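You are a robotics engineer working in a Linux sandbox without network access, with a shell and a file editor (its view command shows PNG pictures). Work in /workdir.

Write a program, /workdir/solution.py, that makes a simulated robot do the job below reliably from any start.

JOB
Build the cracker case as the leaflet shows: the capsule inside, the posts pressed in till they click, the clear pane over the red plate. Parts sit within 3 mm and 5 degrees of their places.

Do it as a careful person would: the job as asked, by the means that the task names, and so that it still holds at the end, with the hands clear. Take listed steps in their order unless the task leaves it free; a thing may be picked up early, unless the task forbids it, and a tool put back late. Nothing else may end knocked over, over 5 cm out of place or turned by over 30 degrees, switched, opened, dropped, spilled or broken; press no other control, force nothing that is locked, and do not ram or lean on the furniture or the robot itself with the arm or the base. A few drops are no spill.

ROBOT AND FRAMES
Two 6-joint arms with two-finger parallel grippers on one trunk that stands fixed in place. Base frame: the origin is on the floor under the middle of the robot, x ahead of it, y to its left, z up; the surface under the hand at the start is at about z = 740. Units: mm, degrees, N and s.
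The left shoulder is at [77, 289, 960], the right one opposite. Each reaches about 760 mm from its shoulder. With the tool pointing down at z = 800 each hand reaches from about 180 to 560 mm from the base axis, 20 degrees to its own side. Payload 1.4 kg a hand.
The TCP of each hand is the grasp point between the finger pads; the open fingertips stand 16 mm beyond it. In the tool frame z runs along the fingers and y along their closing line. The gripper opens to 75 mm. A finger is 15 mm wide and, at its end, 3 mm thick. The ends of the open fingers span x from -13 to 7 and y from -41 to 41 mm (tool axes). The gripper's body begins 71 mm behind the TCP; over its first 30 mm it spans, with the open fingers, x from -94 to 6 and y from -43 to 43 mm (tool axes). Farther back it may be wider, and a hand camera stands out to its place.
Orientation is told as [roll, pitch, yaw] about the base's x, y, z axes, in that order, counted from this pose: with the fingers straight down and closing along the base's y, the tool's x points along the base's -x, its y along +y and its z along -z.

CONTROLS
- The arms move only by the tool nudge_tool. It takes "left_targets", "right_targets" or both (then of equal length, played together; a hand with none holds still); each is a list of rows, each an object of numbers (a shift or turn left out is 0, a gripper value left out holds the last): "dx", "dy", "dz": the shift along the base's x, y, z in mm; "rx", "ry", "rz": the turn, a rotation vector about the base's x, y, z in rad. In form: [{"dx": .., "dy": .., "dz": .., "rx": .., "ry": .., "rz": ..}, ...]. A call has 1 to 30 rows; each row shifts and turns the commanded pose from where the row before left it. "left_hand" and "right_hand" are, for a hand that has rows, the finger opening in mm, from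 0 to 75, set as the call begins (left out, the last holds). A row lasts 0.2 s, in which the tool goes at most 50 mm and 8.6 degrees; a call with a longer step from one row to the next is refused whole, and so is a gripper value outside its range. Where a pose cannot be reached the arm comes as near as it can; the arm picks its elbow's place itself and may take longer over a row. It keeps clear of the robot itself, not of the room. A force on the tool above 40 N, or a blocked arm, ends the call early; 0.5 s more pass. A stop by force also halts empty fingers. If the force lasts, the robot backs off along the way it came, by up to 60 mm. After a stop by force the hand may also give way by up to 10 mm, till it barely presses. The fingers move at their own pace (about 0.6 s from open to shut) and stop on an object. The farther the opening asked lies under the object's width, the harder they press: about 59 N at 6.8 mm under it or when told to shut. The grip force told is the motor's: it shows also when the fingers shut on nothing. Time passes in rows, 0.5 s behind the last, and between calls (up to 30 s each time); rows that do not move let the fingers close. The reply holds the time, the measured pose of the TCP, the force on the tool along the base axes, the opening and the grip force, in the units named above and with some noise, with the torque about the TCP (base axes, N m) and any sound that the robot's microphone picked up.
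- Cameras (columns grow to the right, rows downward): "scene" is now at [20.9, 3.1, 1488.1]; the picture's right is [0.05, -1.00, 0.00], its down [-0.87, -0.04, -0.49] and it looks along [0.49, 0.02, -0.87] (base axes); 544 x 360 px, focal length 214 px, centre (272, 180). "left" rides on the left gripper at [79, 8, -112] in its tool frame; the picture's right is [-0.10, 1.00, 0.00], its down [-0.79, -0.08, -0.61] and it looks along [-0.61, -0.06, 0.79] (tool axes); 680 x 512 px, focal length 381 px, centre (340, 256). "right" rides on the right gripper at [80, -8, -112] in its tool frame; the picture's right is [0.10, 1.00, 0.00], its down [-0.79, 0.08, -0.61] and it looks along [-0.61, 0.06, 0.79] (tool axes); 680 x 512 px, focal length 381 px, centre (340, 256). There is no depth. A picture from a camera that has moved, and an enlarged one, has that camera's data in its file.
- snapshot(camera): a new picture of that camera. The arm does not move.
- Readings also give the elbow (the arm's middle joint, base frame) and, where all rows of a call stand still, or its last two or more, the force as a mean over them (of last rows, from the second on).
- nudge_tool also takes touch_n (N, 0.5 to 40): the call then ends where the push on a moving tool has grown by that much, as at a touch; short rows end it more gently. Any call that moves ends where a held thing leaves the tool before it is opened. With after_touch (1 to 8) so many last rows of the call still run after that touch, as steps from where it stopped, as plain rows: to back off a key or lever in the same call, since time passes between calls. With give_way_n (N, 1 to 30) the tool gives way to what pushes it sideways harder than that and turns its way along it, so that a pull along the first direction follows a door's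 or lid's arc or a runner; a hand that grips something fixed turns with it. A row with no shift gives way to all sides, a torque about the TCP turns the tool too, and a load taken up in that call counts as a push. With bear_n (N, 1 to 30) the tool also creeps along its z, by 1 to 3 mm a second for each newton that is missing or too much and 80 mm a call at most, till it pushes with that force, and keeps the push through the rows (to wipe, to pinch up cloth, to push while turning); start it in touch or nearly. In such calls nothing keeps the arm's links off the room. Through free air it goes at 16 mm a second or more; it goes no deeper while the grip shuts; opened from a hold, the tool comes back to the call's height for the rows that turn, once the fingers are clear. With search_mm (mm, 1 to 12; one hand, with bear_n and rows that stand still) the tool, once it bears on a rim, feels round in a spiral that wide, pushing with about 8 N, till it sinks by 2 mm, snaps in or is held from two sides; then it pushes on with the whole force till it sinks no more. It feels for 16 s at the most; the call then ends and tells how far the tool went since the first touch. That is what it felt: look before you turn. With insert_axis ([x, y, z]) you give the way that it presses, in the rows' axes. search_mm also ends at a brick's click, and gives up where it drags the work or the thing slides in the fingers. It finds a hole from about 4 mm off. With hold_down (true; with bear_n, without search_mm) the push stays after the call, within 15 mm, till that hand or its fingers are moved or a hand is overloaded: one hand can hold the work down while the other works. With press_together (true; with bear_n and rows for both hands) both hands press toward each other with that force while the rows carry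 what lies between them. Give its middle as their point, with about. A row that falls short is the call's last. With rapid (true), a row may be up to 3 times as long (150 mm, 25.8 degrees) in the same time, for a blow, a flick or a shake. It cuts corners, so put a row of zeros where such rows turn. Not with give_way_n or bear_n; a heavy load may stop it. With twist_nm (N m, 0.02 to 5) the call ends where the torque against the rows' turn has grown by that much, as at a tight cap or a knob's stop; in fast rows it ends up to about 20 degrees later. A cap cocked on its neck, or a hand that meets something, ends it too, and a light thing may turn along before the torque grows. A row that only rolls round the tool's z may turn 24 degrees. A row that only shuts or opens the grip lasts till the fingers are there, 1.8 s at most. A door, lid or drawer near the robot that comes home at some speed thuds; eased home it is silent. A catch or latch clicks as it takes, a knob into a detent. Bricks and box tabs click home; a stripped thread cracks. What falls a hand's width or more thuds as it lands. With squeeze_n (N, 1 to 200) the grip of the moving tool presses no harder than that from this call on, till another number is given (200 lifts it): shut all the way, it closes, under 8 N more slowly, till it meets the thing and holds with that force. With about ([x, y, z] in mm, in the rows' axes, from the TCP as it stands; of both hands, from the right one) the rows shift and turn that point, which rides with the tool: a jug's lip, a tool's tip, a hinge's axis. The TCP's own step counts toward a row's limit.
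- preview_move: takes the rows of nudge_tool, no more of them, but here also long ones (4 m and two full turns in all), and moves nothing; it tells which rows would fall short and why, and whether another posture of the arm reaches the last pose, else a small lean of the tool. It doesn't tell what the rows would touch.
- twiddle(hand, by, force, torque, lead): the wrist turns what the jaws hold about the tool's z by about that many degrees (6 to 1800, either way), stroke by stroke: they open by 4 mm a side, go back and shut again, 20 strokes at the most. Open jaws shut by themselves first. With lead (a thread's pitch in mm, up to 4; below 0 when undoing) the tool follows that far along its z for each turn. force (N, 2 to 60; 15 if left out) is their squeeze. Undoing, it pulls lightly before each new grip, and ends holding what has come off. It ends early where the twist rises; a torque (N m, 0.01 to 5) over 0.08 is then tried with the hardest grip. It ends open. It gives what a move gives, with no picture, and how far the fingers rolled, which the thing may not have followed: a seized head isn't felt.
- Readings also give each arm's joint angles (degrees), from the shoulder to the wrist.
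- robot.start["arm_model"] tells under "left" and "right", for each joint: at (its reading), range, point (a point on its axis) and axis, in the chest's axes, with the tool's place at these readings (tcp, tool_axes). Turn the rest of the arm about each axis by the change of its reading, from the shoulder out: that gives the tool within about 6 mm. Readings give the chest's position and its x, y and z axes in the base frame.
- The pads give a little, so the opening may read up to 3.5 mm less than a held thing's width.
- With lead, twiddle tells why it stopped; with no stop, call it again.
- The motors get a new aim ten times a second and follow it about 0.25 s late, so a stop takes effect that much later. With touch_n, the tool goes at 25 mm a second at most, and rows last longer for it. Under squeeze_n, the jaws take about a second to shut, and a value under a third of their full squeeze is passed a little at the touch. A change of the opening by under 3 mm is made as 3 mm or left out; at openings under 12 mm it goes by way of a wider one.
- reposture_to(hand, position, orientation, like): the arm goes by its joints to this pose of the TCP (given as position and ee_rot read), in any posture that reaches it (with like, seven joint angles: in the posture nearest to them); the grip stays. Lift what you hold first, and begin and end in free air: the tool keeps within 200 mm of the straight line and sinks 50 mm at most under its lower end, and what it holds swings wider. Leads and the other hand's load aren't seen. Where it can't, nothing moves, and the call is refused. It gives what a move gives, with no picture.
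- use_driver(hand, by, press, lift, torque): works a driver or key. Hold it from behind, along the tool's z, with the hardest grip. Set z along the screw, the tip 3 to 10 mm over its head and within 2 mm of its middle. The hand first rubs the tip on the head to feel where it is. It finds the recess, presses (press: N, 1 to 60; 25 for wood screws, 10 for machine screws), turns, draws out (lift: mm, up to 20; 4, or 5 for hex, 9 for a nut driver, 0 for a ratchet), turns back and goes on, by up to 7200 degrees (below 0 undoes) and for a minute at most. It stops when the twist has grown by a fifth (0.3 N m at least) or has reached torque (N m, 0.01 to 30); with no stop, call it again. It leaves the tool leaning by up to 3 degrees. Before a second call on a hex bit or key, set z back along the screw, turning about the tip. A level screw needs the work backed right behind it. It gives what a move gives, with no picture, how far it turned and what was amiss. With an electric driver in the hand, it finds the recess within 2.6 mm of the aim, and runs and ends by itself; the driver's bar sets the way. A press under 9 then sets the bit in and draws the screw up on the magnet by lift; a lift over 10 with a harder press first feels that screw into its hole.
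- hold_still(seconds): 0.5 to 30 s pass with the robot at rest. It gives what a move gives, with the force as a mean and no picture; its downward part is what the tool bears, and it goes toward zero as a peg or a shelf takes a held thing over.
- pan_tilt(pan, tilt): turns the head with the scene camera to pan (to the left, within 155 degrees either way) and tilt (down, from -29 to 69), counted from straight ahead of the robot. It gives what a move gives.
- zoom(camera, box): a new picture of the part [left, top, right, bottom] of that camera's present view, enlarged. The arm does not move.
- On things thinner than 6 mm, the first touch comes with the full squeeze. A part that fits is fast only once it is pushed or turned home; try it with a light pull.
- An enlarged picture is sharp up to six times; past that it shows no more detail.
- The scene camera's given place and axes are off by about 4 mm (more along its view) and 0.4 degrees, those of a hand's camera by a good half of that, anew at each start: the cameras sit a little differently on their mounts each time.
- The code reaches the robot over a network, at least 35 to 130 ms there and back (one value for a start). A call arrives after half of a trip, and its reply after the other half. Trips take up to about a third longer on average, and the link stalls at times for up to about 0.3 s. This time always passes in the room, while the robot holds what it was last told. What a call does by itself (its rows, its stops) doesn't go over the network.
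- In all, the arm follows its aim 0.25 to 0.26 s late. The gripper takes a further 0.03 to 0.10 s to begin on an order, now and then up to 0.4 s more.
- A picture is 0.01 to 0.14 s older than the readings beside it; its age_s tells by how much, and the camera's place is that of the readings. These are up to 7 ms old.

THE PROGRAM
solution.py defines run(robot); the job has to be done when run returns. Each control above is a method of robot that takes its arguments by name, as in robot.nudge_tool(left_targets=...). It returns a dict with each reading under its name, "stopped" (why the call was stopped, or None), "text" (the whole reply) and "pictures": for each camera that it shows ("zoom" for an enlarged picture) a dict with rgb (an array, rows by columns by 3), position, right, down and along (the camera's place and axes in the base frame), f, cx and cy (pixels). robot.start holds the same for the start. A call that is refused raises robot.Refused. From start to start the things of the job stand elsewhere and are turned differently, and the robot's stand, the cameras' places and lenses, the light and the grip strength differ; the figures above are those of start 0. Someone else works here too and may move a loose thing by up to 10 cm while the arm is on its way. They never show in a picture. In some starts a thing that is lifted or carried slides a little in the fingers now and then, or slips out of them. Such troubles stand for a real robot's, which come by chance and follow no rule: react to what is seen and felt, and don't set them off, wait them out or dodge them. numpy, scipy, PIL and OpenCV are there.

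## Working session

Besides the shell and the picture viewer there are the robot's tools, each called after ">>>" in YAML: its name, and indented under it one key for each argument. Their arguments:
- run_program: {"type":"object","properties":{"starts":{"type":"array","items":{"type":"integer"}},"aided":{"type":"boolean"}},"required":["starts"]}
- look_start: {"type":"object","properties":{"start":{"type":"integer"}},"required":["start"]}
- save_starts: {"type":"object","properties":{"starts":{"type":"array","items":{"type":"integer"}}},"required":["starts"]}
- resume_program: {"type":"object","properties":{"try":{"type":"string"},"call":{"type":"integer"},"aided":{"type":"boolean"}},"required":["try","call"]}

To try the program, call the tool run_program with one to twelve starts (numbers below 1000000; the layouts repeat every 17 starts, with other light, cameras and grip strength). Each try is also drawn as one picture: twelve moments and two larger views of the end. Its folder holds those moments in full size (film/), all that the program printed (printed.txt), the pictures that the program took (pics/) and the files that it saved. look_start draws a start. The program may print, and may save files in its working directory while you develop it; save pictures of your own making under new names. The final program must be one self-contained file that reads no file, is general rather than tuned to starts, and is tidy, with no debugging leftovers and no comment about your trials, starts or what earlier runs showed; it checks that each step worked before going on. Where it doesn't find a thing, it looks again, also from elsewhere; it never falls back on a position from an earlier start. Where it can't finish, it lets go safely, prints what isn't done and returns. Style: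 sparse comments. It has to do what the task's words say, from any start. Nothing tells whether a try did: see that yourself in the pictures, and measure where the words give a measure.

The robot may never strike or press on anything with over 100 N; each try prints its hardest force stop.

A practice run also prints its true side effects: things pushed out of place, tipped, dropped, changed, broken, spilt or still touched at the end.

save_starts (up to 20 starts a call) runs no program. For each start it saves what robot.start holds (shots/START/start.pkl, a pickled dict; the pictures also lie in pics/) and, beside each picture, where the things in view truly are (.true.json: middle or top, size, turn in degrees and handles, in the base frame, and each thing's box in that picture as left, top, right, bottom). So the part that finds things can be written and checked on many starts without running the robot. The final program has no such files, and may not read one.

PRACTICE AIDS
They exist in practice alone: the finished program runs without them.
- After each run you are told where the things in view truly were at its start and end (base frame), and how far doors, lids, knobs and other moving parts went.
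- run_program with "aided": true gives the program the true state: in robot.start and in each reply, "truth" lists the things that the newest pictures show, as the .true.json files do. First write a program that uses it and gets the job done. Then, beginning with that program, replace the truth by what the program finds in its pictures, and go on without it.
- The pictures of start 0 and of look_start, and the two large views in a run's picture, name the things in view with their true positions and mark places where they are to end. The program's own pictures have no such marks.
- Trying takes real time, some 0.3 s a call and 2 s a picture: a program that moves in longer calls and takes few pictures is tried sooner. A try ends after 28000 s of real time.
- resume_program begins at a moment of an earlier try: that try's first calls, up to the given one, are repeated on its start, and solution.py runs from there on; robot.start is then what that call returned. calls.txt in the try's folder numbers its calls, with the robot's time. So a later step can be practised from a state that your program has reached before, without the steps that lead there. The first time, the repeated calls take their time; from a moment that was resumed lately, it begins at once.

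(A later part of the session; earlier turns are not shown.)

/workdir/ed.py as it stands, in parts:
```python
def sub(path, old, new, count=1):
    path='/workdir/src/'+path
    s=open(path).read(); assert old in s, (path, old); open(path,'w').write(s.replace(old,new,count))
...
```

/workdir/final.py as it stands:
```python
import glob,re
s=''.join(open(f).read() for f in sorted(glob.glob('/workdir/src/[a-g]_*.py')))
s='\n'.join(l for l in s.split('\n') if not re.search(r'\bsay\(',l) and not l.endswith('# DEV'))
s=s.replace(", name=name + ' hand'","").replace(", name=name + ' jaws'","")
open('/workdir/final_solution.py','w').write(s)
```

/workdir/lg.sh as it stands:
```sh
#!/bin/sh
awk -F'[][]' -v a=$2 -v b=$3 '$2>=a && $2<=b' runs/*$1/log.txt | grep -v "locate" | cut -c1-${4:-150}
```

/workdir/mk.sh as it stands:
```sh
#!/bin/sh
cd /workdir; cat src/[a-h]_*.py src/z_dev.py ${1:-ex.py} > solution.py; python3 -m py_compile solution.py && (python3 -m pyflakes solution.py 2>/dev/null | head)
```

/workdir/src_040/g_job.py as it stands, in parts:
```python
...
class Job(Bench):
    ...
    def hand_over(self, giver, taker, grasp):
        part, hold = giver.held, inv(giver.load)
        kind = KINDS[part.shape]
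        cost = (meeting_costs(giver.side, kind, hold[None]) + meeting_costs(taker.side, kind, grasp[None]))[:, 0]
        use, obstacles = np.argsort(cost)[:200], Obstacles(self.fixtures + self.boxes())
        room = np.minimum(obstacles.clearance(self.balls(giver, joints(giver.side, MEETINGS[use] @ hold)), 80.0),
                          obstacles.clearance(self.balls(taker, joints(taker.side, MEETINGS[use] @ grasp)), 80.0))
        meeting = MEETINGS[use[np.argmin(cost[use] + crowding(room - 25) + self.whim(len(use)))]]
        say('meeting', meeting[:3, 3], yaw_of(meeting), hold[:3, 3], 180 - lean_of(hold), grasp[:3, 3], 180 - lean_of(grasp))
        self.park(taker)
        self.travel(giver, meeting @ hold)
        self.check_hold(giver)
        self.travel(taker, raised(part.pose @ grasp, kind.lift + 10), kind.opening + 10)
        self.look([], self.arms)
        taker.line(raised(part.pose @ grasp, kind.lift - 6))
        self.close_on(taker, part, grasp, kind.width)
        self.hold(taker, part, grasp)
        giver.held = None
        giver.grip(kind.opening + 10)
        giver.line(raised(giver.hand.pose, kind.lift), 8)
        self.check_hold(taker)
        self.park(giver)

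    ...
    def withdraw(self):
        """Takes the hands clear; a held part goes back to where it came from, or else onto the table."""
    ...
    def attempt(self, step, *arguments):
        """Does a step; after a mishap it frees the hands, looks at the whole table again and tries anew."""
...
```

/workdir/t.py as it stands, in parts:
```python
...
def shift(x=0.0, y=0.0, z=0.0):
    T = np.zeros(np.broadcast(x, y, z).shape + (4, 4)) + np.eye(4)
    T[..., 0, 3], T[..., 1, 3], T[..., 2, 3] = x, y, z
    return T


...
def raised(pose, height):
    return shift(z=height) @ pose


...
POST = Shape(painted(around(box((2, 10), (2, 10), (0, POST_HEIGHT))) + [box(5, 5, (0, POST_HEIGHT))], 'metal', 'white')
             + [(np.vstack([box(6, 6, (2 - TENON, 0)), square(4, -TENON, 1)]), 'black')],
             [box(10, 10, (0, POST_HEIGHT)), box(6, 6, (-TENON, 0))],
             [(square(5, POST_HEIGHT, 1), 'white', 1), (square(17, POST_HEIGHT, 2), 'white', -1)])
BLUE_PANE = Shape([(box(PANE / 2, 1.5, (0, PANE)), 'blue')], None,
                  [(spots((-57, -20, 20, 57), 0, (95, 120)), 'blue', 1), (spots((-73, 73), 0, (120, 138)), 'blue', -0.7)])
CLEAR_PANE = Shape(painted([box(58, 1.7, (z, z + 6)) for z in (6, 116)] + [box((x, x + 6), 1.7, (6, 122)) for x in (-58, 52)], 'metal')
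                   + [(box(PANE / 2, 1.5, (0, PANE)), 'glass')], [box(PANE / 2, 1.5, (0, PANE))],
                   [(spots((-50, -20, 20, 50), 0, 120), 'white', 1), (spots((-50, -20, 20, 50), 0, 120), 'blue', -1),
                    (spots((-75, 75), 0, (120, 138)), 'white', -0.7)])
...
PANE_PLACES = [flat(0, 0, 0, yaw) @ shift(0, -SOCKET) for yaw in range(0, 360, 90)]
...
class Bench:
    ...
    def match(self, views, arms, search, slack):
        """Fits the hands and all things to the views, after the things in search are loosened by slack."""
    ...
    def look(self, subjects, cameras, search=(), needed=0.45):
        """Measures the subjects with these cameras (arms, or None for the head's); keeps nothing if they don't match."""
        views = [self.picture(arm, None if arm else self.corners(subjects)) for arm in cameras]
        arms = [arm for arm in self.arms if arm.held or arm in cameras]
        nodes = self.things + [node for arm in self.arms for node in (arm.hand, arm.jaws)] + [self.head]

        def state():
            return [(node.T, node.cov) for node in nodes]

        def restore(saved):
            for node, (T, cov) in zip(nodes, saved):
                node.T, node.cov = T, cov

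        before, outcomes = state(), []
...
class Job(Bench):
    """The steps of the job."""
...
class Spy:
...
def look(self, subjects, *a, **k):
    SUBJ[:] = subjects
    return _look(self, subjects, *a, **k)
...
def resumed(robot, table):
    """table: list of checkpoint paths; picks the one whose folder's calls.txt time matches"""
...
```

```bash
cd /workdir && python3 - <<'E'
from ed import *
sub('g_job.py', "        self.look([], self.arms)\n", "        self.look([], self.arms, [part])\n")
E
sed -n 90,116p src/g_job.py; ls runs/029_start125/*.pkl; ./lg.sh 029_start125 250 282; cat > ex.py <<'E'

def run(robot):
    robot = Spy(robot)
    j = resumed(robot, ['029_start125/' + [f for f in os.listdir('/workdir/runs/029_start125') if f.startswith('ck_252_')][0]])
    print(j.attempt(j.set_pane, CLEAR_PANE, PANE_PLACES[:1])); j.withdraw()
E
```

```text
        return arm, places[n] @ kind.turns[k]

    def hand_over(self, giver, taker, grasp):
        part, hold = giver.held, inv(giver.load)
        kind = KINDS[part.shape]
        cost = (meeting_costs(giver.side, kind, hold[None]) + meeting_costs(taker.side, kind, grasp[None]))[:, 0]
        use, obstacles = np.argsort(cost)[:200], Obstacles(self.fixtures + self.boxes())
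        room = np.minimum(obstacles.clearance(self.balls(giver, joints(giver.side, MEETINGS[use] @ hold)), 80.0),
                          obstacles.clearance(self.balls(taker, joints(taker.side, MEETINGS[use] @ grasp)), 80.0))
        meeting = MEETINGS[use[np.argmin(cost[use] + crowding(room - 25) + self.whim(len(use)))]]
        say('meeting', meeting[:3, 3], yaw_of(meeting), hold[:3, 3], 180 - lean_of(hold), grasp[:3, 3], 180 - lean_of(grasp))
        self.park(taker)
        self.travel(giver, meeting @ hold)
        self.check_hold(giver)
        self.travel(taker, raised(part.pose @ grasp, kind.lift + 10), kind.opening + 10)
        self.look([], self.arms, [part])
        taker.line(raised(part.pose @ grasp, kind.lift - 6))
        self.close_on(taker, part, grasp, kind.width)
        self.hold(taker, part, grasp)
        giver.held = None
        giver.grip(kind.opening + 10)
        giver.line(raised(giver.hand.pose, kind.lift), 8)
        self.check_hold(taker)
        self.park(giver)

    def check_hold(self, arm):
        if arm.width < KINDS[arm.held.shape].width * 0.5 - 0.5:
runs/029_start125/ck_301_set_pane.pkl
runs/029_start125/ck_327_set_cover.pkl
runs/029_start125/ck_349_set_cover.pkl
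runs/029_start125/log.pkl
[253] choose [8.7] (0,) 0
[253] take the clear pane right tilt 56 [ 44.  -0. 115.] place [  0. -70.   0.   0.   0.   0.]
[256] fit 96 0.3s  lid:0.65/0.31 pane:0.83/0.52 <ight hand 3.1mm 0.9d>
[258] fit 97 0.3s  pane:0.76/0.50 <ight hand 1.9mm 0.4d>
[258] fit 98 0.3s  pane:0.85/0.57 <ight hand 1.9mm 0.4d>
[259] at grasp [-0.5 -1.7 -2.1 -0.2 -0.2  0.2]
[260] width 2.1
[261] assign 25.745906241204473 6.506987913968027
[261] meeting [280. -80. 870.] -90.00000000000001 [ 44.9   1.  115.8] 56.281144537240976 [-28.   0. 115.] 32.0
[266] fit 99 0.4s  post:0.18/0.19 pane:0.68/0.37 <lear pane 4.4mm 1.2d> <left hand 2.2mm 0.4d> <ight hand 1.7mm 0.6d>
[266] fit 100 0.4s  post:0.18/0.19 pane:0.70/0.36 <lear pane 8.1mm 1.4d> <left hand 2.2mm 0.4d> <ight hand 1.1mm 0.6d>
[268] at grasp [-1.1 -1.1 -1.2  0.5 -0.3  0.3]
[269] width 2.1
[273] overlook 1.4057519584208096 105.0 42.0 -25.0 340.0 51.64884950705974 -0.0
[277] fit 101 0.3s  plin:0.80/0.72 <he plinth 2.0mm 0.1d> pane:0.66/0.71 <lear pane 7.3mm 1.0d> <left hand 5.3mm 1.0d>
[277] fit 102 0.3s  plin:0.80/0.72 <he plinth 2.0mm 0.0d> pane:0.83/0.75 <lear pane 13.3mm 0.9d> <left hand 5.4mm 1.0d>
[277] ends [ 59.2   4.5  15.6 -68.1   7.   28.4] [ 1.1  5.7 -1.2] [-0.2 -0.3  0.7]
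[280] fit 103 0.3s  plin:0.76/0.67 post:0.52/0.31 pane:0.62/0.28 pane:0.82/0.74
[280] line_up [ 3.6 -0.1  1.4] [ 0.3 -0.5 -0.4] inhand [ 24.    0.2 128.4] jaws [ 0.9 -0.4 -0.2]
```

```bash
cd /workdir && python3 - <<'E'
from ed import *
sub('g_job.py', "        self.look([], self.arms, [part])\n", "        self.look([], self.arms)\n")
sub('f_bench.py', '''        """Measures the subjects with these cameras (arms, or None for the head's); keeps nothing if they don't match."""
''', '''        """Measures the subjects with these cameras (arms, or None for the head's); keeps nothing if they don't match.

        The things in search may have moved; a held one is also sought lower, since it may slide in the fingers.
        """
''')
E
cat src/[a-h]_*.py src/z_dev.py off161.py > t.py; python3 t.py | cut -c1-130 | tail -22
```

```text
[264] fit 121 0.5s  plin:0.82/0.76 <he plinth 1.8mm 0.3d> pane:0.86/0.23 pane:0.45/0.34 <lear pane 2.9mm 2.3d> <ight hand 3.7mm 0.
[264] WEAK the clear pane 1 0 0.13
[264] fit 122 0.5s  plin:0.81/0.75 <he plinth 1.9mm 0.3d> pane:0.88/0.23 pane:0.48/0.34 <lear pane 4.6mm 2.6d> <ight hand 3.7mm 0.
[264] WEAK the clear pane 3.5 0 0.21
[264] fit 123 0.5s  plin:0.85/0.80 <he plinth 1.9mm 0.2d> pane:0.86/0.23 pane:0.67/0.72 <lear pane 9.3mm 2.4d> <ight hand 3.8mm 0.
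[264] WEAK the clear pane 2 6 0.56
[264] fit 124 0.5s  plin:0.87/0.82 <he plinth 1.8mm 0.2d> pane:0.86/0.23 pane:0.82/0.83 <lear pane 9.1mm 2.5d> <ight hand 3.4mm 0.
[264] ['322_right', '323_left']
[264] fit 125 0.5s  plin:0.85/0.81 pane:0.87/0.25 pane:0.83/0.81
[264] ['338_right', '339_left']
[264] fit 126 0.5s  plin:0.87/0.85 pane:0.86/0.23 pane:0.85/0.82
[264] ['341_right', '342_left']
[264] fit 127 0.5s  plin:0.88/0.84 pane:0.81/0.78 <ight hand 1.7mm 0.3d>
plinth [374.7 -86.9 764.9] 176.5053118229958 rack [ 531.  -273.5  740.6] -66.7490481169654
(np.float64(4.987423394434806), np.float64(0.8213466396559247)) [[ -0.9   0.    0.4   0. ]
 [  0.    1.    0.    0. ]
 [ -0.4   0.   -0.9 115. ]
 [  0.    0.    0.    1. ]]
['319_right', '320_left'] inhand [  0.9  -0.  134.7] [ 0.1 -2.5 -0.1] 124
['322_right', '323_left'] inhand [  1.2  -0.  134.5] [-0.  -2.6 -0.3] 125
['338_right', '339_left'] inhand [  1.1  -0.2 134.7] [ 0.  -2.6 -0.2] 126
['341_right', '342_left'] inhand [  1.1  -0.1 134.5] [-0.1 -2.6 -0.4] 127
```

```bash
cd /workdir && cat > high.py <<'E'

_close_on, _hold = Job.close_on, Job.hold
HIGH = {POST: 18, BLUE_PANE: 19, CLEAR_PANE: 19}
def close_on(self, arm, thing, grasp, width, sink=0.0):
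    up = HIGH.get(thing.shape, 0) * (self.step != 'draw_rack')
    _close_on(self, arm, thing, raised(grasp, up), width, sink)
def hold(self, arm, part, grasp):
    up = HIGH.get(part.shape, 0)
    _hold(self, arm, part, raised(grasp, up))
    part.T = part.T @ shift(z=up)
_attempt = Job.attempt
def attempt(self, step, *a):
    self.step = step.__name__
    return _attempt(self, step, *a)
Job.close_on, Job.hold, Job.attempt = close_on, hold, attempt
_run = run
def run(robot):
    _run(Spy(robot))
E
./mk.sh high.py
```

```text
(no output)
```

>>> run_program:
  starts: [154,178,146,210]

```text
start 154: the program ran to its end; ended at 634 s after 369 calls; force stops 0; side effects: none; picture: runs/044_start154/film.png
truly, at the start (base frame, mm): case plinth middle [480.0, 73.0, 755.0], turned 123.0 degrees; blue pane middle [515.0, -188.0, 814.0], turned -96.0 degrees; blue pane middle [381.0, -174.0, 814.0], turned -96.0 degrees; blue pane middle [470.0, -184.0, 814.0], turned -96.0 degrees; clear pane middle [426.0, -179.0, 814.0], turned -96.0 degrees; drying capsule middle [267.0, -49.0, 756.0], turned 70.0 degrees; top frame middle [340.0, 306.0, 750.0], turned -92.0 degrees; case lid middle [548.0, 325.0, 758.0], turned 79.0 degrees; slotted post middle [282.0, -121.0, 820.0], turned -96.0 degrees; slotted post middle [277.0, -173.0, 820.0], turned -96.0 degrees; slotted post middle [271.0, -225.0, 820.0], turned -96.0 degrees; slotted post middle [266.0, -277.0, 820.0], turned -96.0 degrees; white cracker box left lid wing middle [285.0, -467.0, 741.0], turned to 0.0 degrees (shut 90.0, open 0.0); white cracker box left back ear middle [275.0, -571.0, 741.0], turned to 0.0 degrees (shut 90.0, open 0.0); white cracker box lid middle [395.0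, -470.0, 741.0], turned to 0.0 degrees (shut 90.0, open 0.0); white cracker box lid flap middle [395.0, -374.0, 741.0], turned to 0.0 degrees (shut 90.0, open 0.0)
truly, at the end (base frame, mm): case plinth middle [302.0, 23.0, 755.0], turned 88.0 degrees; blue pane middle [231.0, 26.0, 828.0], turned -92.0 degrees; top frame middle [302.0, 24.0, 892.0], turned -92.0 degrees; case lid middle [301.0, 24.0, 914.0], turned -2.0 degrees; slotted post middle [228.0, -44.0, 822.0], turned -92.0 degrees; slotted post middle [234.0, 95.0, 822.0], turned -2.0 degrees; white cracker box left lid wing middle [285.0, -467.0, 741.0], turned to 0.0 degrees (shut 90.0, open 0.0); white cracker box left back ear middle [275.0, -571.0, 741.0], turned to 0.0 degrees (shut 90.0, open 0.0); white cracker box lid middle [395.0, -470.0, 741.0], turned to 0.0 degrees (shut 90.0, open 0.0); white cracker box left side middle [275.0, -677.0, 741.0], turned to 0.0 degrees (shut 90.0, open 0.0); white cracker box back wall middle [395.0, -571.0, 741.0], turned to -0.0 degrees (shut 90.0, open 0.0); white cracker box lid flap middle [395.0, -374.0, 741.0], turned to 0.0 degrees (shut 90.0, open 0.0); post holder middle [274.0, -199.0, 751.0], turned -96.0 degrees; white cracker box middle [395.0, -677.0, 741.0], turned 0.0 degrees; white cracker box right lid wing middle [506.0, -467.0, 741.0], turned to 0.0 degrees (shut 90.0, open 0.0); white cracker box left front ear middle [275.0, -784.0, 741.0], turned to -0.0 degrees (shut 90.0, open 0.0)
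truly, parts that move: white cracker box left lid wing turns from 90 (shut) to 0 (open) degrees: 0 at the start, 0 to 0 on the way, 0 at the end; white cracker box left back ear turns from 90 (shut) to 0 (open) degrees: 0 at the start, 0 to 0 on the way, 0 at the end; white cracker box lid turns from 90 (shut) to 0 (open) degrees: 0 at the start, 0 to 0 on the way, 0 at the end; white cracker box lid flap turns from 90 (shut) to 0 (open) degrees: 0 at the start, 0 to 0 on the way, 0 at the end; white cracker box back wall turns from 90 (shut) to 0 (open) degrees: -0 at the start, -0 to -0 on the way, -0 at the end; white cracker box left side turns from 90 (shut) to 0 (open) degrees: 0 at the start, 0 to 0 on the way, 0 at the end; white cracker box right lid wing turns from 90 (shut) to 0 (open) degrees: 0 at the start, 0 to 0 on the way, 0 at the end; white cracker box left front ear turns from 90 (shut) to 0 (open) degrees: -0 at the start, -0 to -0 on the way, -0 at the end
Mishap: the top frame is not seen where it was
The cracker case is built.

start 178: the program ran to its end; ended at 601 s after 342 calls; force stops 0; side effects: none; picture: runs/044_start178/film.png
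truly, at the start (base frame, mm): case plinth middle [457.0, -28.0, 755.0], turned 176.0 degrees; blue pane middle [624.0, -268.0, 814.0], turned -85.0 degrees; blue pane middle [489.0, -279.0, 814.0], turned -85.0 degrees; blue pane middle [579.0, -271.0, 814.0], turned -85.0 degrees; clear pane middle [534.0, -275.0, 814.0], turned -85.0 degrees; drying capsule middle [633.0, -53.0, 756.0], turned 40.0 degrees; top frame middle [387.0, 202.0, 750.0], turned -89.0 degrees; case lid middle [578.0, 255.0, 758.0], turned 90.0 degrees; slotted post middle [391.0, -252.0, 820.0], turned -106.0 degrees; slotted post middle [377.0, -302.0, 820.0], turned -106.0 degrees; slotted post middle [363.0, -352.0, 820.0], turned -106.0 degrees; slotted post middle [349.0, -402.0, 820.0], turned -106.0 degrees; post holder middle [370.0, -327.0, 751.0], turned -106.0 degrees; pane holder middle [557.0, -273.0, 757.0], turned -85.0 degrees; white cracker box lid flap middle [445.0, -474.0, 741.0], turned to 0.0 degrees (shut 90.0, open 0.0); white cracker box left lid wing middle [335.0, -567.0, 741.0], turned to 0.0 degrees (shut 90.0, open 0.0)
truly, at the end (base frame, mm): case plinth middle [341.0, -77.0, 755.0], turned 175.0 degrees; blue pane middle [271.0, -73.0, 828.0], turned -95.0 degrees; top frame middle [341.0, -78.0, 892.0], turned -95.0 degrees; case lid middle [341.0, -78.0, 914.0], turned 85.0 degrees; slotted post middle [265.0, -142.0, 822.0], turned 176.0 degrees; slotted post middle [276.0, -2.0, 822.0], turned 86.0 degrees; white cracker box left lid wing middle [335.0, -567.0, 741.0], turned to 0.0 degrees (shut 90.0, open 0.0); post holder middle [369.0, -327.0, 751.0], turned -106.0 degrees; white cracker box left back ear middle [325.0, -671.0, 741.0],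 turned to 0.0 degrees (shut 90.0, open 0.0); white cracker box lid flap middle [445.0, -474.0, 741.0], turned to 0.0 degrees (shut 90.0, open 0.0); white cracker box lid middle [445.0, -570.0, 741.0], turned to 0.0 degrees (shut 90.0, open 0.0); white cracker box back wall middle [445.0, -671.0, 741.0], turned to -0.0 degrees (shut 90.0, open 0.0); white cracker box left side middle [324.0, -777.0, 741.0], turned to 0.0 degrees (shut 90.0, open 0.0)
truly, parts that move: white cracker box lid flap turns from 90 (shut) to 0 (open) degrees: 0 at the start, 0 to 0 on the way, 0 at the end; white cracker box left lid wing turns from 90 (shut) to 0 (open) degrees: 0 at the start, 0 to 0 on the way, 0 at the end; white cracker box lid turns from 90 (shut) to 0 (open) degrees: 0 at the start, 0 to 0 on the way, 0 at the end; white cracker box left back ear turns from 90 (shut) to 0 (open) degrees: 0 at the start, 0 to 0 on the way, 0 at the end; white cracker box right lid wing turns from 90 (shut) to 0 (open) degrees: 0 at the start, 0 to 0 on the way, 0 at the end; white cracker box back wall turns from 90 (shut) to 0 (open) degrees: -0 at the start, -0 to -0 on the way, -0 at the end; white cracker box left side turns from 90 (shut) to 0 (open) degrees: 0 at the start, 0 to 0 on the way, 0 at the end
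The cracker case is built.

start 146: the program ran to its end; ended at 702 s after 427 calls; force stops 0; side effects: none; picture: runs/044_start146/film.png
truly, at the start (base frame, mm): case plinth middle [548.0, -128.0, 755.0], turned -6.0 degrees; blue pane middle [622.0, -342.0, 814.0], turned -64.0 degrees; blue pane middle [501.0, -402.0, 814.0], turned -64.0 degrees; blue pane middle [582.0, -362.0, 814.0], turned -64.0 degrees; clear pane middle [542.0, -382.0, 814.0], turned -64.0 degrees; drying capsule middle [378.0, -81.0, 756.0], turned -67.0 degrees; top frame middle [435.0, 172.0, 750.0], turned -168.0 degrees; case lid middle [630.0, 95.0, 758.0], turned 156.0 degrees; slotted post middle [373.0, -261.0, 820.0], turned -88.0 degrees; slotted post middle [375.0, -313.0, 820.0], turned -88.0 degrees; slotted post middle [377.0, -365.0, 820.0], turned -88.0 degrees; slotted post middle [379.0, -417.0, 820.0], turned -88.0 degrees; white cracker box left lid wing middle [385.0, -617.0, 741.0], turned to 0.0 degrees (shut 90.0, open 0.0); post holder middle [376.0, -339.0, 751.0], turned -88.0 degrees; white cracker box left back ear middle [375.0, -721.0, 741.0], turned to 0.0 degrees (shut 90.0, open 0.0); white cracker box lid flap middle [495.0, -524.0, 741.0], turned to 0.0 degrees (shut 90.0, open 0.0)
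truly, at the end (base frame, mm): case plinth middle [409.0, -119.0, 755.0], turned -9.0 degrees; blue pane middle [478.0, -130.0, 828.0], turned 80.0 degrees; blue pane middle [340.0, -108.0, 828.0], turned 81.0 degrees; clear pane middle [397.0, -188.0, 828.0], turned -9.0 degrees; drying capsule middle [408.0, -118.0, 780.0], turned -112.0 degrees; top frame middle [409.0, -119.0, 892.0], turned 170.0 degrees; case lid middle [409.0, -119.0, 914.0], turned 170.0 degrees; slotted post middle [351.0, -38.0, 822.0], turned 81.0 degrees; slotted post middle [466.0, -199.0, 822.0], turned -9.0 degrees; slotted post middle [328.0, -176.0, 822.0], turned -10.0 degrees; post holder middle [374.0, -339.0, 751.0], turned -87.0 degrees; white cracker box left lid wing middle [385.0, -617.0, 741.0], turned to 0.0 degrees (shut 90.0, open 0.0); white cracker box lid flap middle [495.0, -524.0, 741.0], turned to 0.0 degrees (shut 90.0, open 0.0); white cracker box left back ear middle [375.0, -721.0, 741.0], turned to 0.0 degrees (shut 90.0, open 0.0); pane holder middle [531.0, -390.0, 757.0], turned -56.0 degrees; white cracker box lid middle [495.0, -620.0, 741.0], turned to 0.0 degrees (shut 90.0, open 0.0)
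truly, parts that move: white cracker box left lid wing turns from 90 (shut) to 0 (open) degrees: 0 at the start, 0 to 0 on the way, 0 at the end; white cracker box left back ear turns from 90 (shut) to 0 (open) degrees: 0 at the start, 0 to 0 on the way, 0 at the end; white cracker box lid flap turns from 90 (shut) to 0 (open) degrees: 0 at the start, 0 to 0 on the way, 0 at the end; white cracker box lid turns from 90 (shut) to 0 (open) degrees: 0 at the start, 0 to 0 on the way, 0 at the end; white cracker box right lid wing turns from 90 (shut) to 0 (open) degrees: 0 at the start, 0 to 0 on the way, 0 at the end
Mishap: the top frame does not sit in its place
The cracker case is built.

start 210: the program ran to its end; ended at 600 s after 353 calls; force stops 0; side effects: none; picture: runs/044_start210/film.png
truly, at the start (base frame, mm): case plinth middle [435.0, 135.0, 755.0], turned 177.0 degrees; blue pane middle [580.0, -180.0, 814.0], turned -101.0 degrees; blue pane middle [448.0, -153.0, 814.0], turned -101.0 degrees; blue pane middle [536.0, -171.0, 814.0], turned -101.0 degrees; clear pane middle [492.0, -162.0, 814.0], turned -101.0 degrees; drying capsule middle [553.0, -36.0, 756.0], turned -91.0 degrees; top frame middle [382.0, 351.0, 750.0], turned -96.0 degrees; case lid middle [559.0, 411.0, 758.0], turned 174.0 degrees; slotted post middle [325.0, -7.0, 820.0], turned -82.0 degrees; slotted post middle [332.0, -58.0, 820.0], turned -82.0 degrees; slotted post middle [339.0, -110.0, 820.0], turned -82.0 degrees; slotted post middle [346.0, -161.0, 820.0], turned -82.0 degrees; white cracker box left lid wing middle [335.0, -417.0, 741.0], turned to 0.0 degrees (shut 90.0, open 0.0); white cracker box left back ear middle [325.0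, -521.0, 741.0], turned to 0.0 degrees (shut 90.0, open 0.0); white cracker box lid middle [445.0, -420.0, 741.0], turned to 0.0 degrees (shut 90.0, open 0.0); white cracker box back wall middle [445.0, -521.0, 741.0], turned to -0.0 degrees (shut 90.0, open 0.0)
truly, at the end (base frame, mm): case plinth middle [455.0, 61.0, 755.0], turned -162.0 degrees; blue pane middle [389.0, 39.0, 828.0], turned -72.0 degrees; top frame middle [455.0, 61.0, 892.0], turned -72.0 degrees; case lid middle [455.0, 61.0, 914.0], turned 108.0 degrees; slotted post middle [367.0, 105.0, 822.0], turned -71.0 degrees; slotted post middle [410.0, -28.0, 822.0], turned -162.0 degrees; white cracker box left back ear middle [325.0, -521.0, 741.0], turned to 0.0 degrees (shut 90.0, open 0.0); white cracker box left lid wing middle [335.0, -417.0, 741.0], turned to 0.0 degrees (shut 90.0, open 0.0); white cracker box left side middle [325.0, -627.0, 741.0], turned to 0.0 degrees (shut 90.0, open 0.0); white cracker box back wall middle [445.0, -521.0, 741.0], turned to -0.0 degrees (shut 90.0, open 0.0); white cracker box lid middle [445.0, -420.0, 741.0], turned to 0.0 degrees (shut 90.0, open 0.0); white cracker box left front ear middle [325.0, -734.0, 741.0], turned to -0.0 degrees (shut 90.0, open 0.0); white cracker box middle [445.0, -627.0, 741.0], turned 0.0 degrees; white cracker box lid flap middle [445.0, -324.0, 741.0], turned to 0.0 degrees (shut 90.0, open 0.0)
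truly, parts that move: white cracker box left lid wing turns from 90 (shut) to 0 (open) degrees: 0 at the start, 0 to 0 on the way, 0 at the end; white cracker box left back ear turns from 90 (shut) to 0 (open) degrees: 0 at the start, 0 to 0 on the way, 0 at the end; white cracker box lid turns from 90 (shut) to 0 (open) degrees: 0 at the start, 0 to 0 on the way, 0 at the end; white cracker box back wall turns from 90 (shut) to 0 (open) degrees: -0 at the start, -0 to -0 on the way, -0 at the end; white cracker box left side turns from 90 (shut) to 0 (open) degrees: 0 at the start, 0 to 0 on the way, 0 at the end; white cracker box lid flap turns from 90 (shut) to 0 (open) degrees: 0 at the start, 0 to 0 on the way, 0 at the end; white cracker box right lid wing turns from 90 (shut) to 0 (open) degrees: 0 at the start, 0 to 0 on the way, 0 at the end; white cracker box left front ear turns from 90 (shut) to 0 (open) degrees: -0 at the start, -0 to -0 on the way, -0 at the end
The cracker case is built.
```

```bash
cd /workdir && n=$(grep "FAILED" runs/044_start146/log.txt | head -1 | sed 's/\[\([0-9]*\)\].*/\1/'); echo $n; ./lg.sh 044_start146 $((n-40)) $((n+45)) 175 | grep -v "s $" | grep -v "0\.[01]s"; for d in runs/044_*; do echo $d $(grep "inhand" $d/log.txt | sed 's/.*inhand \[\(.*\)\] jaws.*/\1/' | awk '{printf "%.0f ", $3}'); done
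```

```text
358
[319] fit 133 0.5s  plin:0.83/0.75 pane:0.79/0.30 pane:0.80/0.77 pane:0.87/0.25
[319] ends [ 64.5   0.2 -32.9 -63.5   0.9 -32.4] [ 0.1  0.2 -0.3] [-1.8 -0.8 -2.6]
[323] fit 134 0.7s  plin:0.85/0.78 post:0.54/0.32 pane:0.79/0.81 pane:0.75/0.30 <ight hand 1.4mm 0.1d>
[323] fit 135 0.7s  plin:0.85/0.78 post:0.55/0.32 pane:0.80/0.82 pane:0.73/0.30 <ight hand 1.4mm 0.1d>
[323] ends [  64.4   -0.4 -129.5  -63.6    0.3 -129.2] [-0.3  0.1 -0.3] [-1.   0.   3.7]
[328] fit 136 0.5s  plin:0.85/0.79 pane:0.80/0.30 pane:0.83/0.84 pane:0.83/0.31 <ight hand 1.3mm 0.2d>
[328] placed the clear pane [ 0.5  0.2  0.2 -0.2  0.  -0.2]
[328] == checkpoint set_pane sim 534 real 976
[328] choose [2.6] (0,) 0
[328] take the top frame left tilt 30 [-68.   0.  23.] place [  0.    0.  118.5   0.    0.    0. ]
[331] fit 137 0.2s  fram:0.95/0.96 <left hand 7.1mm 1.1d>
[333] fit 138 0.2s  fram:0.91/0.94 <left hand 2.2mm 0.2d>
[334] at grasp [ 0.8 -2.4 -0.3 -0.   0.3 -0.3]
[335] width 35.6
[337] overlook -8.524386175919004 60.0 42.0 0.0 340.0 41.04186261851227 -0.0 99.0
[340] fit 139 0.7s  plin:0.65/0.63 <he plinth 2.5mm 0.4d> fram:0.87/0.86 <top frame 2.2mm 0.5d> post:0.26/0.31 <left hand 6.5mm 0.8d> <ight hand 5.5mm 1.0d>
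[340] fit 140 0.7s  plin:0.66/0.63 <he plinth 2.1mm 0.5d> fram:0.87/0.84 <top frame 2.3mm 0.6d> post:0.25/0.32 <left hand 7.0mm 0.8d> <ight hand 5.5mm 1.0d>
[343] fit 141 0.7s  plin:0.69/0.69 fram:0.88/0.85 <left hand 1.7mm 0.4d>
[343] fit 142 0.7s  plin:0.69/0.69 fram:0.87/0.85 <left hand 1.7mm 0.4d>
[343] line_up [-2.2 -3.7 -4.7] [-0.7  0.8 -0.2] inhand [-68.    1.3  23.5] jaws [ 1.9 -0.1  0.3]
[346] fit 143 0.7s  plin:0.62/0.66 fram:0.89/0.89 post:0.30/0.29
[346] fit 144 0.7s  plin:0.62/0.66 fram:0.89/0.90 post:0.29/0.25
[346] line_up [ 0.3 -1.9 -1.3] [-0.5  0.3 -0.1] inhand [-68.    1.5  23.4] jaws [ 1.9 -0.1  0.3]
[349] fit 145 0.7s  plin:0.60/0.65 fram:0.88/0.88
[349] fit 146 0.8s  plin:0.61/0.65 fram:0.88/0.88
[349] line_up [-1.2  1.2 -0.1] [ 0.   0.1 -0.2] inhand [-68.    1.6  23.3] jaws [ 1.9 -0.1  0.3]
[352] fit 147 0.8s  plin:0.64/0.68 fram:0.86/0.86
[352] fit 148 0.8s  plin:0.64/0.68 fram:0.86/0.86
[352] line_up [-0.2 -1.3 -0.4] [ 0.1  0.2 -0.1] inhand [-68.    1.6  23.2] jaws [ 1.9 -0.1  0.3]
[353] entered -0.6089160627421961 [ 0.5 -0.6  3.8]
[358] fit 149 0.7s  plin:0.81/0.75 fram:0.86/0.85 <top frame 2.4mm 0.4d> post:0.28/0.32 <left hand 1.7mm 0.2d>
[358] placed the top frame [-2.   0.6 -1.1 -0.1  0.4  0. ]
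[358] FAILED set_cover the top frame does not sit in its place
[367] fit 150 0.2s  plin:0.88/0.86 <he plinth 5.2mm 0.5d>
[367] fit 151 0.2s  plin:0.25/0.17 <he plinth 14.1mm 8.1d>
[367] fit 152 0.2s  plin:0.88/0.85 <he plinth 25.0mm 0.5d>
[367] fit 153 0.2s  plin:0.88/0.86 <he plinth 25.6mm 4.5d>
[367] fit 154 0.2s  plin:0.88/0.87 <he plinth 5.3mm 0.5d>
[368] fit 160 0.3s  plin:0.89/0.85 <he plinth 3.3mm 0.3d> fram:0.93/0.91 hold:0.54/0.35
[368] choose [0.9] (0,) 0
[368] take the top frame right tilt 20 [68. -0. 23.] place [  0.    0.  118.5   0.    0.    0. ]
[370] fit 161 0.4s  fram:0.88/0.87 post:0.14/0.13 <ight hand 1.2mm 0.3d>
[370] WEAK the top frame 1 0 0.62
[371] at grasp [-0.8 -0.7  0.8 -0.   0.2  0.3]
[372] width 35.6
[374] overlook -8.247772301359344 270.0 54.0 0.0 340.0 48.9575869344573 -0.0 99.0
[377] fit 162 0.8s  plin:0.69/0.50 fram:0.75/0.83 <top frame 1.0mm 0.3d> post:0.60/0.32 pane:0.53/0.30 <left hand 2.1mm 0.5d>
[377] fit 163 0.8s  plin:0.69/0.50 fram:0.75/0.83 <top frame 1.1mm 0.4d> post:0.60/0.32 pane:0.53/0.30 <left hand 2.1mm 0.5d>
[377] fit 164 0.8s  plin:0.69/0.50 fram:0.75/0.84 <top frame 6.6mm 0.3d> post:0.59/0.31 pane:0.58/0.30 <left hand 2.1mm 0.5d>
[377] fit 165 0.8s  plin:0.69/0.50 fram:0.74/0.83 <top frame 12.3mm 0.3d> post:0.58/0.32 pane:0.58/0.30 <left hand 2.0mm 0.5d>
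[377] fit 166 0.7s  plin:0.60/0.37 fram:0.33/0.24 <top frame 9.5mm 6.6d> hold:0.66/0.33 post:0.55/0.24 pane:0.60/0.35 pane:0.38/0.22 <left hand 2.8mm 0.6d>
[377] WEAK the top frame 2 18 0.35
[377] fit 167 0.8s  plin:0.44/0.22 <he plinth 4.8mm 0.1d> caps:0.00/0.03 fram:0.13/0.08 <top frame 2.6mm 2.8d> hold:0.65/0.30 post:0.43/0.19 <left hand 10.4mm 1.4d>
[377] WEAK the top frame 2 24 0.16
[380] fit 168 0.8s  plin:0.61/0.31 fram:0.77/0.74 post:0.46/0.19
[380] fit 169 0.8s  plin:0.61/0.33 fram:0.77/0.74 post:0.47/0.21
[380] line_up [ 5.4  0.4 -3.9] [-0.2 -1.  -0.4] inhand [67.9  1.3 20.7] jaws [-0.7 -0.1 -0.2]
[383] fit 170 0.9s  plin:0.54/0.36 fram:0.73/0.71 <top frame 1.1mm 0.4d> post:0.43/0.20
[383] fit 171 0.9s  plin:0.54/0.37 fram:0.73/0.72 <top frame 1.0mm 0.4d> post:0.43/0.22
[383] line_up [ 0.5 -1.7 -0. ] [-0.3 -0.1 -0. ] inhand [67.9  2.1 20. ] jaws [-0.7 -0.1 -0.2]
[386] fit 172 0.8s  plin:0.57/0.38 fram:0.75/0.73 post:0.45/0.22
[386] fit 173 0.8s  plin:0.57/0.38 fram:0.75/0.73 post:0.45/0.22
[386] line_up [ 0.7 -1.1 -0.4] [-0.   0.1 -0.2] inhand [67.9  2.4 19.7] jaws [-0.7 -0.1 -0.2]
[387] entered -0.627501941802052 [1.9 0.7 3. ]
[392] fit 174 0.7s  plin:0.80/0.68 fram:0.85/0.84 post:0.44/0.19
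[392] placed the top frame [ 0.2 -0.6 -0.4  0.   0.1 -0. ]
[392] == checkpoint set_cover sim 644 real 1184
[392] choose [1.9] (0,) 0
[392] take the lid left tilt 40 [ 0.  0. 32.] place [  0.    0.  131.5   0.    0.    0. ]
[400] at grasp [-1.2 -2.2 -0.6  0.2  0.1 -0.2]
[401] width 24.8
[403] overlook -8.759395895142607 60.0 42.0 0.0 340.0 59.408452522794505 -0.0 99.0
runs/044_start146 28 28 137 137 137 139 139 139 139 139 139 136 135 135 135 135 135 135 135 135 135 137 138 134 136 136 24 23 23 23 21 20 20 33 33 33
runs/044_start154 29 29 134 134 134 134 134 134 134 134 134 134 134 137 137 133 133 131 135 135 135 133 24 24 32 32 32
runs/044_start178 22 22 22 137 136 133 133 133 133 135 137 135 133 134 130 137 23 23 34 34 34
runs/044_start210 28 28 138 135 135 135 135 138 138 138 134 136 134 134 133 134 134 24 24 33 33 33
```

```bash
cd /workdir && python3 final.py && cp final_solution.py solution.py && python3 -m py_compile solution.py && wc solution.py && grep -nE "say\(|DEV|pickle|open\(|truth" solution.py; grep -nE "#" solution.py | head -50
```

```text
 1915 11765 95990 solution.py
665:        """Takes the hand's pose, as a fit has left it, for the truth."""
35:# ---------------------------------------------------------------- poses
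109:# ---------------------------------------------------------------- shapes
111:# Shades against the table's: logarithms of brightness, of red over green and of blue over green.
208:# The plinth's frame lies on its top face, with the red plate toward -y; a post's at its shoulder;
209:# a pane's in the middle of its lower edge; the others' in the middle of their undersides.
244:# ---------------------------------------------------------------- fitting models to pictures
516:# ---------------------------------------------------------------- the arms
518:# Joints: swing, shoulder, elbow, wrist pitch, wrist roll, spin.
520:STRAIGHT = 13.76  # the elbow's angle at which the arm is longest
523:STIFFNESS = np.array([1.4, 1.4, 1.4, 0.175, 0.175, 0.175])  # N m a degree
524:FRICTION = np.array([0.2, 0.6, 0.4, 0.3, 0.25, 0.3])  # degrees of lag
797:# ---------------------------------------------------------------- finding things on the table
898:# ---------------------------------------------------------------- planning
1173:# ---------------------------------------------------------------- looking and moving
1224:    # -- looking
1316:                # With so little colour left, the holder has to be found by its edges.
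1368:    # -- moving
1475:# ---------------------------------------------------------------- the job
```

```bash
cd /workdir && diff final_040.py solution.py; cat final.py
```

```text
506,508c506,507
<     def weakest(self, body):
<         """The share of a body's edges that were found, in the level direction in which it is least."""
<         ways = np.array([(1, 0), (0.7, 0.7), (0, 1), (-0.7, 0.7)]).T
---
>     def weakest(self, body, ways=((1, 0, 0), (0.7, 0.7, 0), (0, 1, 0), (-0.7, 0.7, 0))):
>         """The share found of the edges that place a body along one of its own directions, where it is least."""
512c511
<                 weight = (e.slopes[:, k:k + 2] @ ways * (e.depth / e.view.f)[:, None]) ** 2 * e.trust[:, None]
---
>                 weight = (e.slopes[:, k:k + 3] @ np.transpose(ways) * (e.depth / e.view.f)[:, None]) ** 2 * e.trust[:, None]
1265c1264,1267
<         """Measures the subjects with these cameras (arms, or None for the head's); keeps nothing if they don't match."""
---
>         """Measures the subjects with these cameras (arms, or None for the head's); keeps nothing if they don't match.
> 
>         The things in search may have moved; a held one is also sought lower, since it may slide in the fingers.
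>         """
1278c1280,1281
<         for slack in (1, 3.5)[:1 + bool(search)]:
---
>         held = [arm.held for arm in arms if arm.held in search]
>         for slack, sag in ((1, 0), (3.5, 0), (2, 6), (2, 12), (2, 18), (2, 24)):
1279a1283,1284
>             for part in held:
>                 part.T = part.T @ shift(z=-sag)
1281c1286,1287
<             weakest = min([match.weakest(thing) for thing in search if not thing.parent], default=1)
---
>             height = min([match.weakest(part, [(0, 0, 1)]) for part in held], default=1)
>             weakest = min([height] + [match.weakest(thing) for thing in search if not thing.parent])
1283,1284c1289,1291
<             outcomes.append((sum(shares) - 0.01 * slack, shares, match, state()))
<             if min(shares, default=1) > 0.76:
---
>             outcomes.append((sum(shares) + height - 0.01 * slack - 0.1 * (sag > 0), shares, match, state()))
>             firm = all(min(height, match.share(part)) > 0.72 for part in held)
>             if not search or (firm and (slack > 1 or min(shares, default=1) > 0.76)):
import glob,re
s=''.join(open(f).read() for f in sorted(glob.glob('/workdir/src/[a-g]_*.py')))
s='\n'.join(l for l in s.split('\n') if not re.search(r'\bsay\(',l) and not l.endswith('# DEV'))
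s=s.replace(", name=name + ' hand'","").replace(", name=name + ' jaws'","")
open('/workdir/final_solution.py','w').write(s)
```

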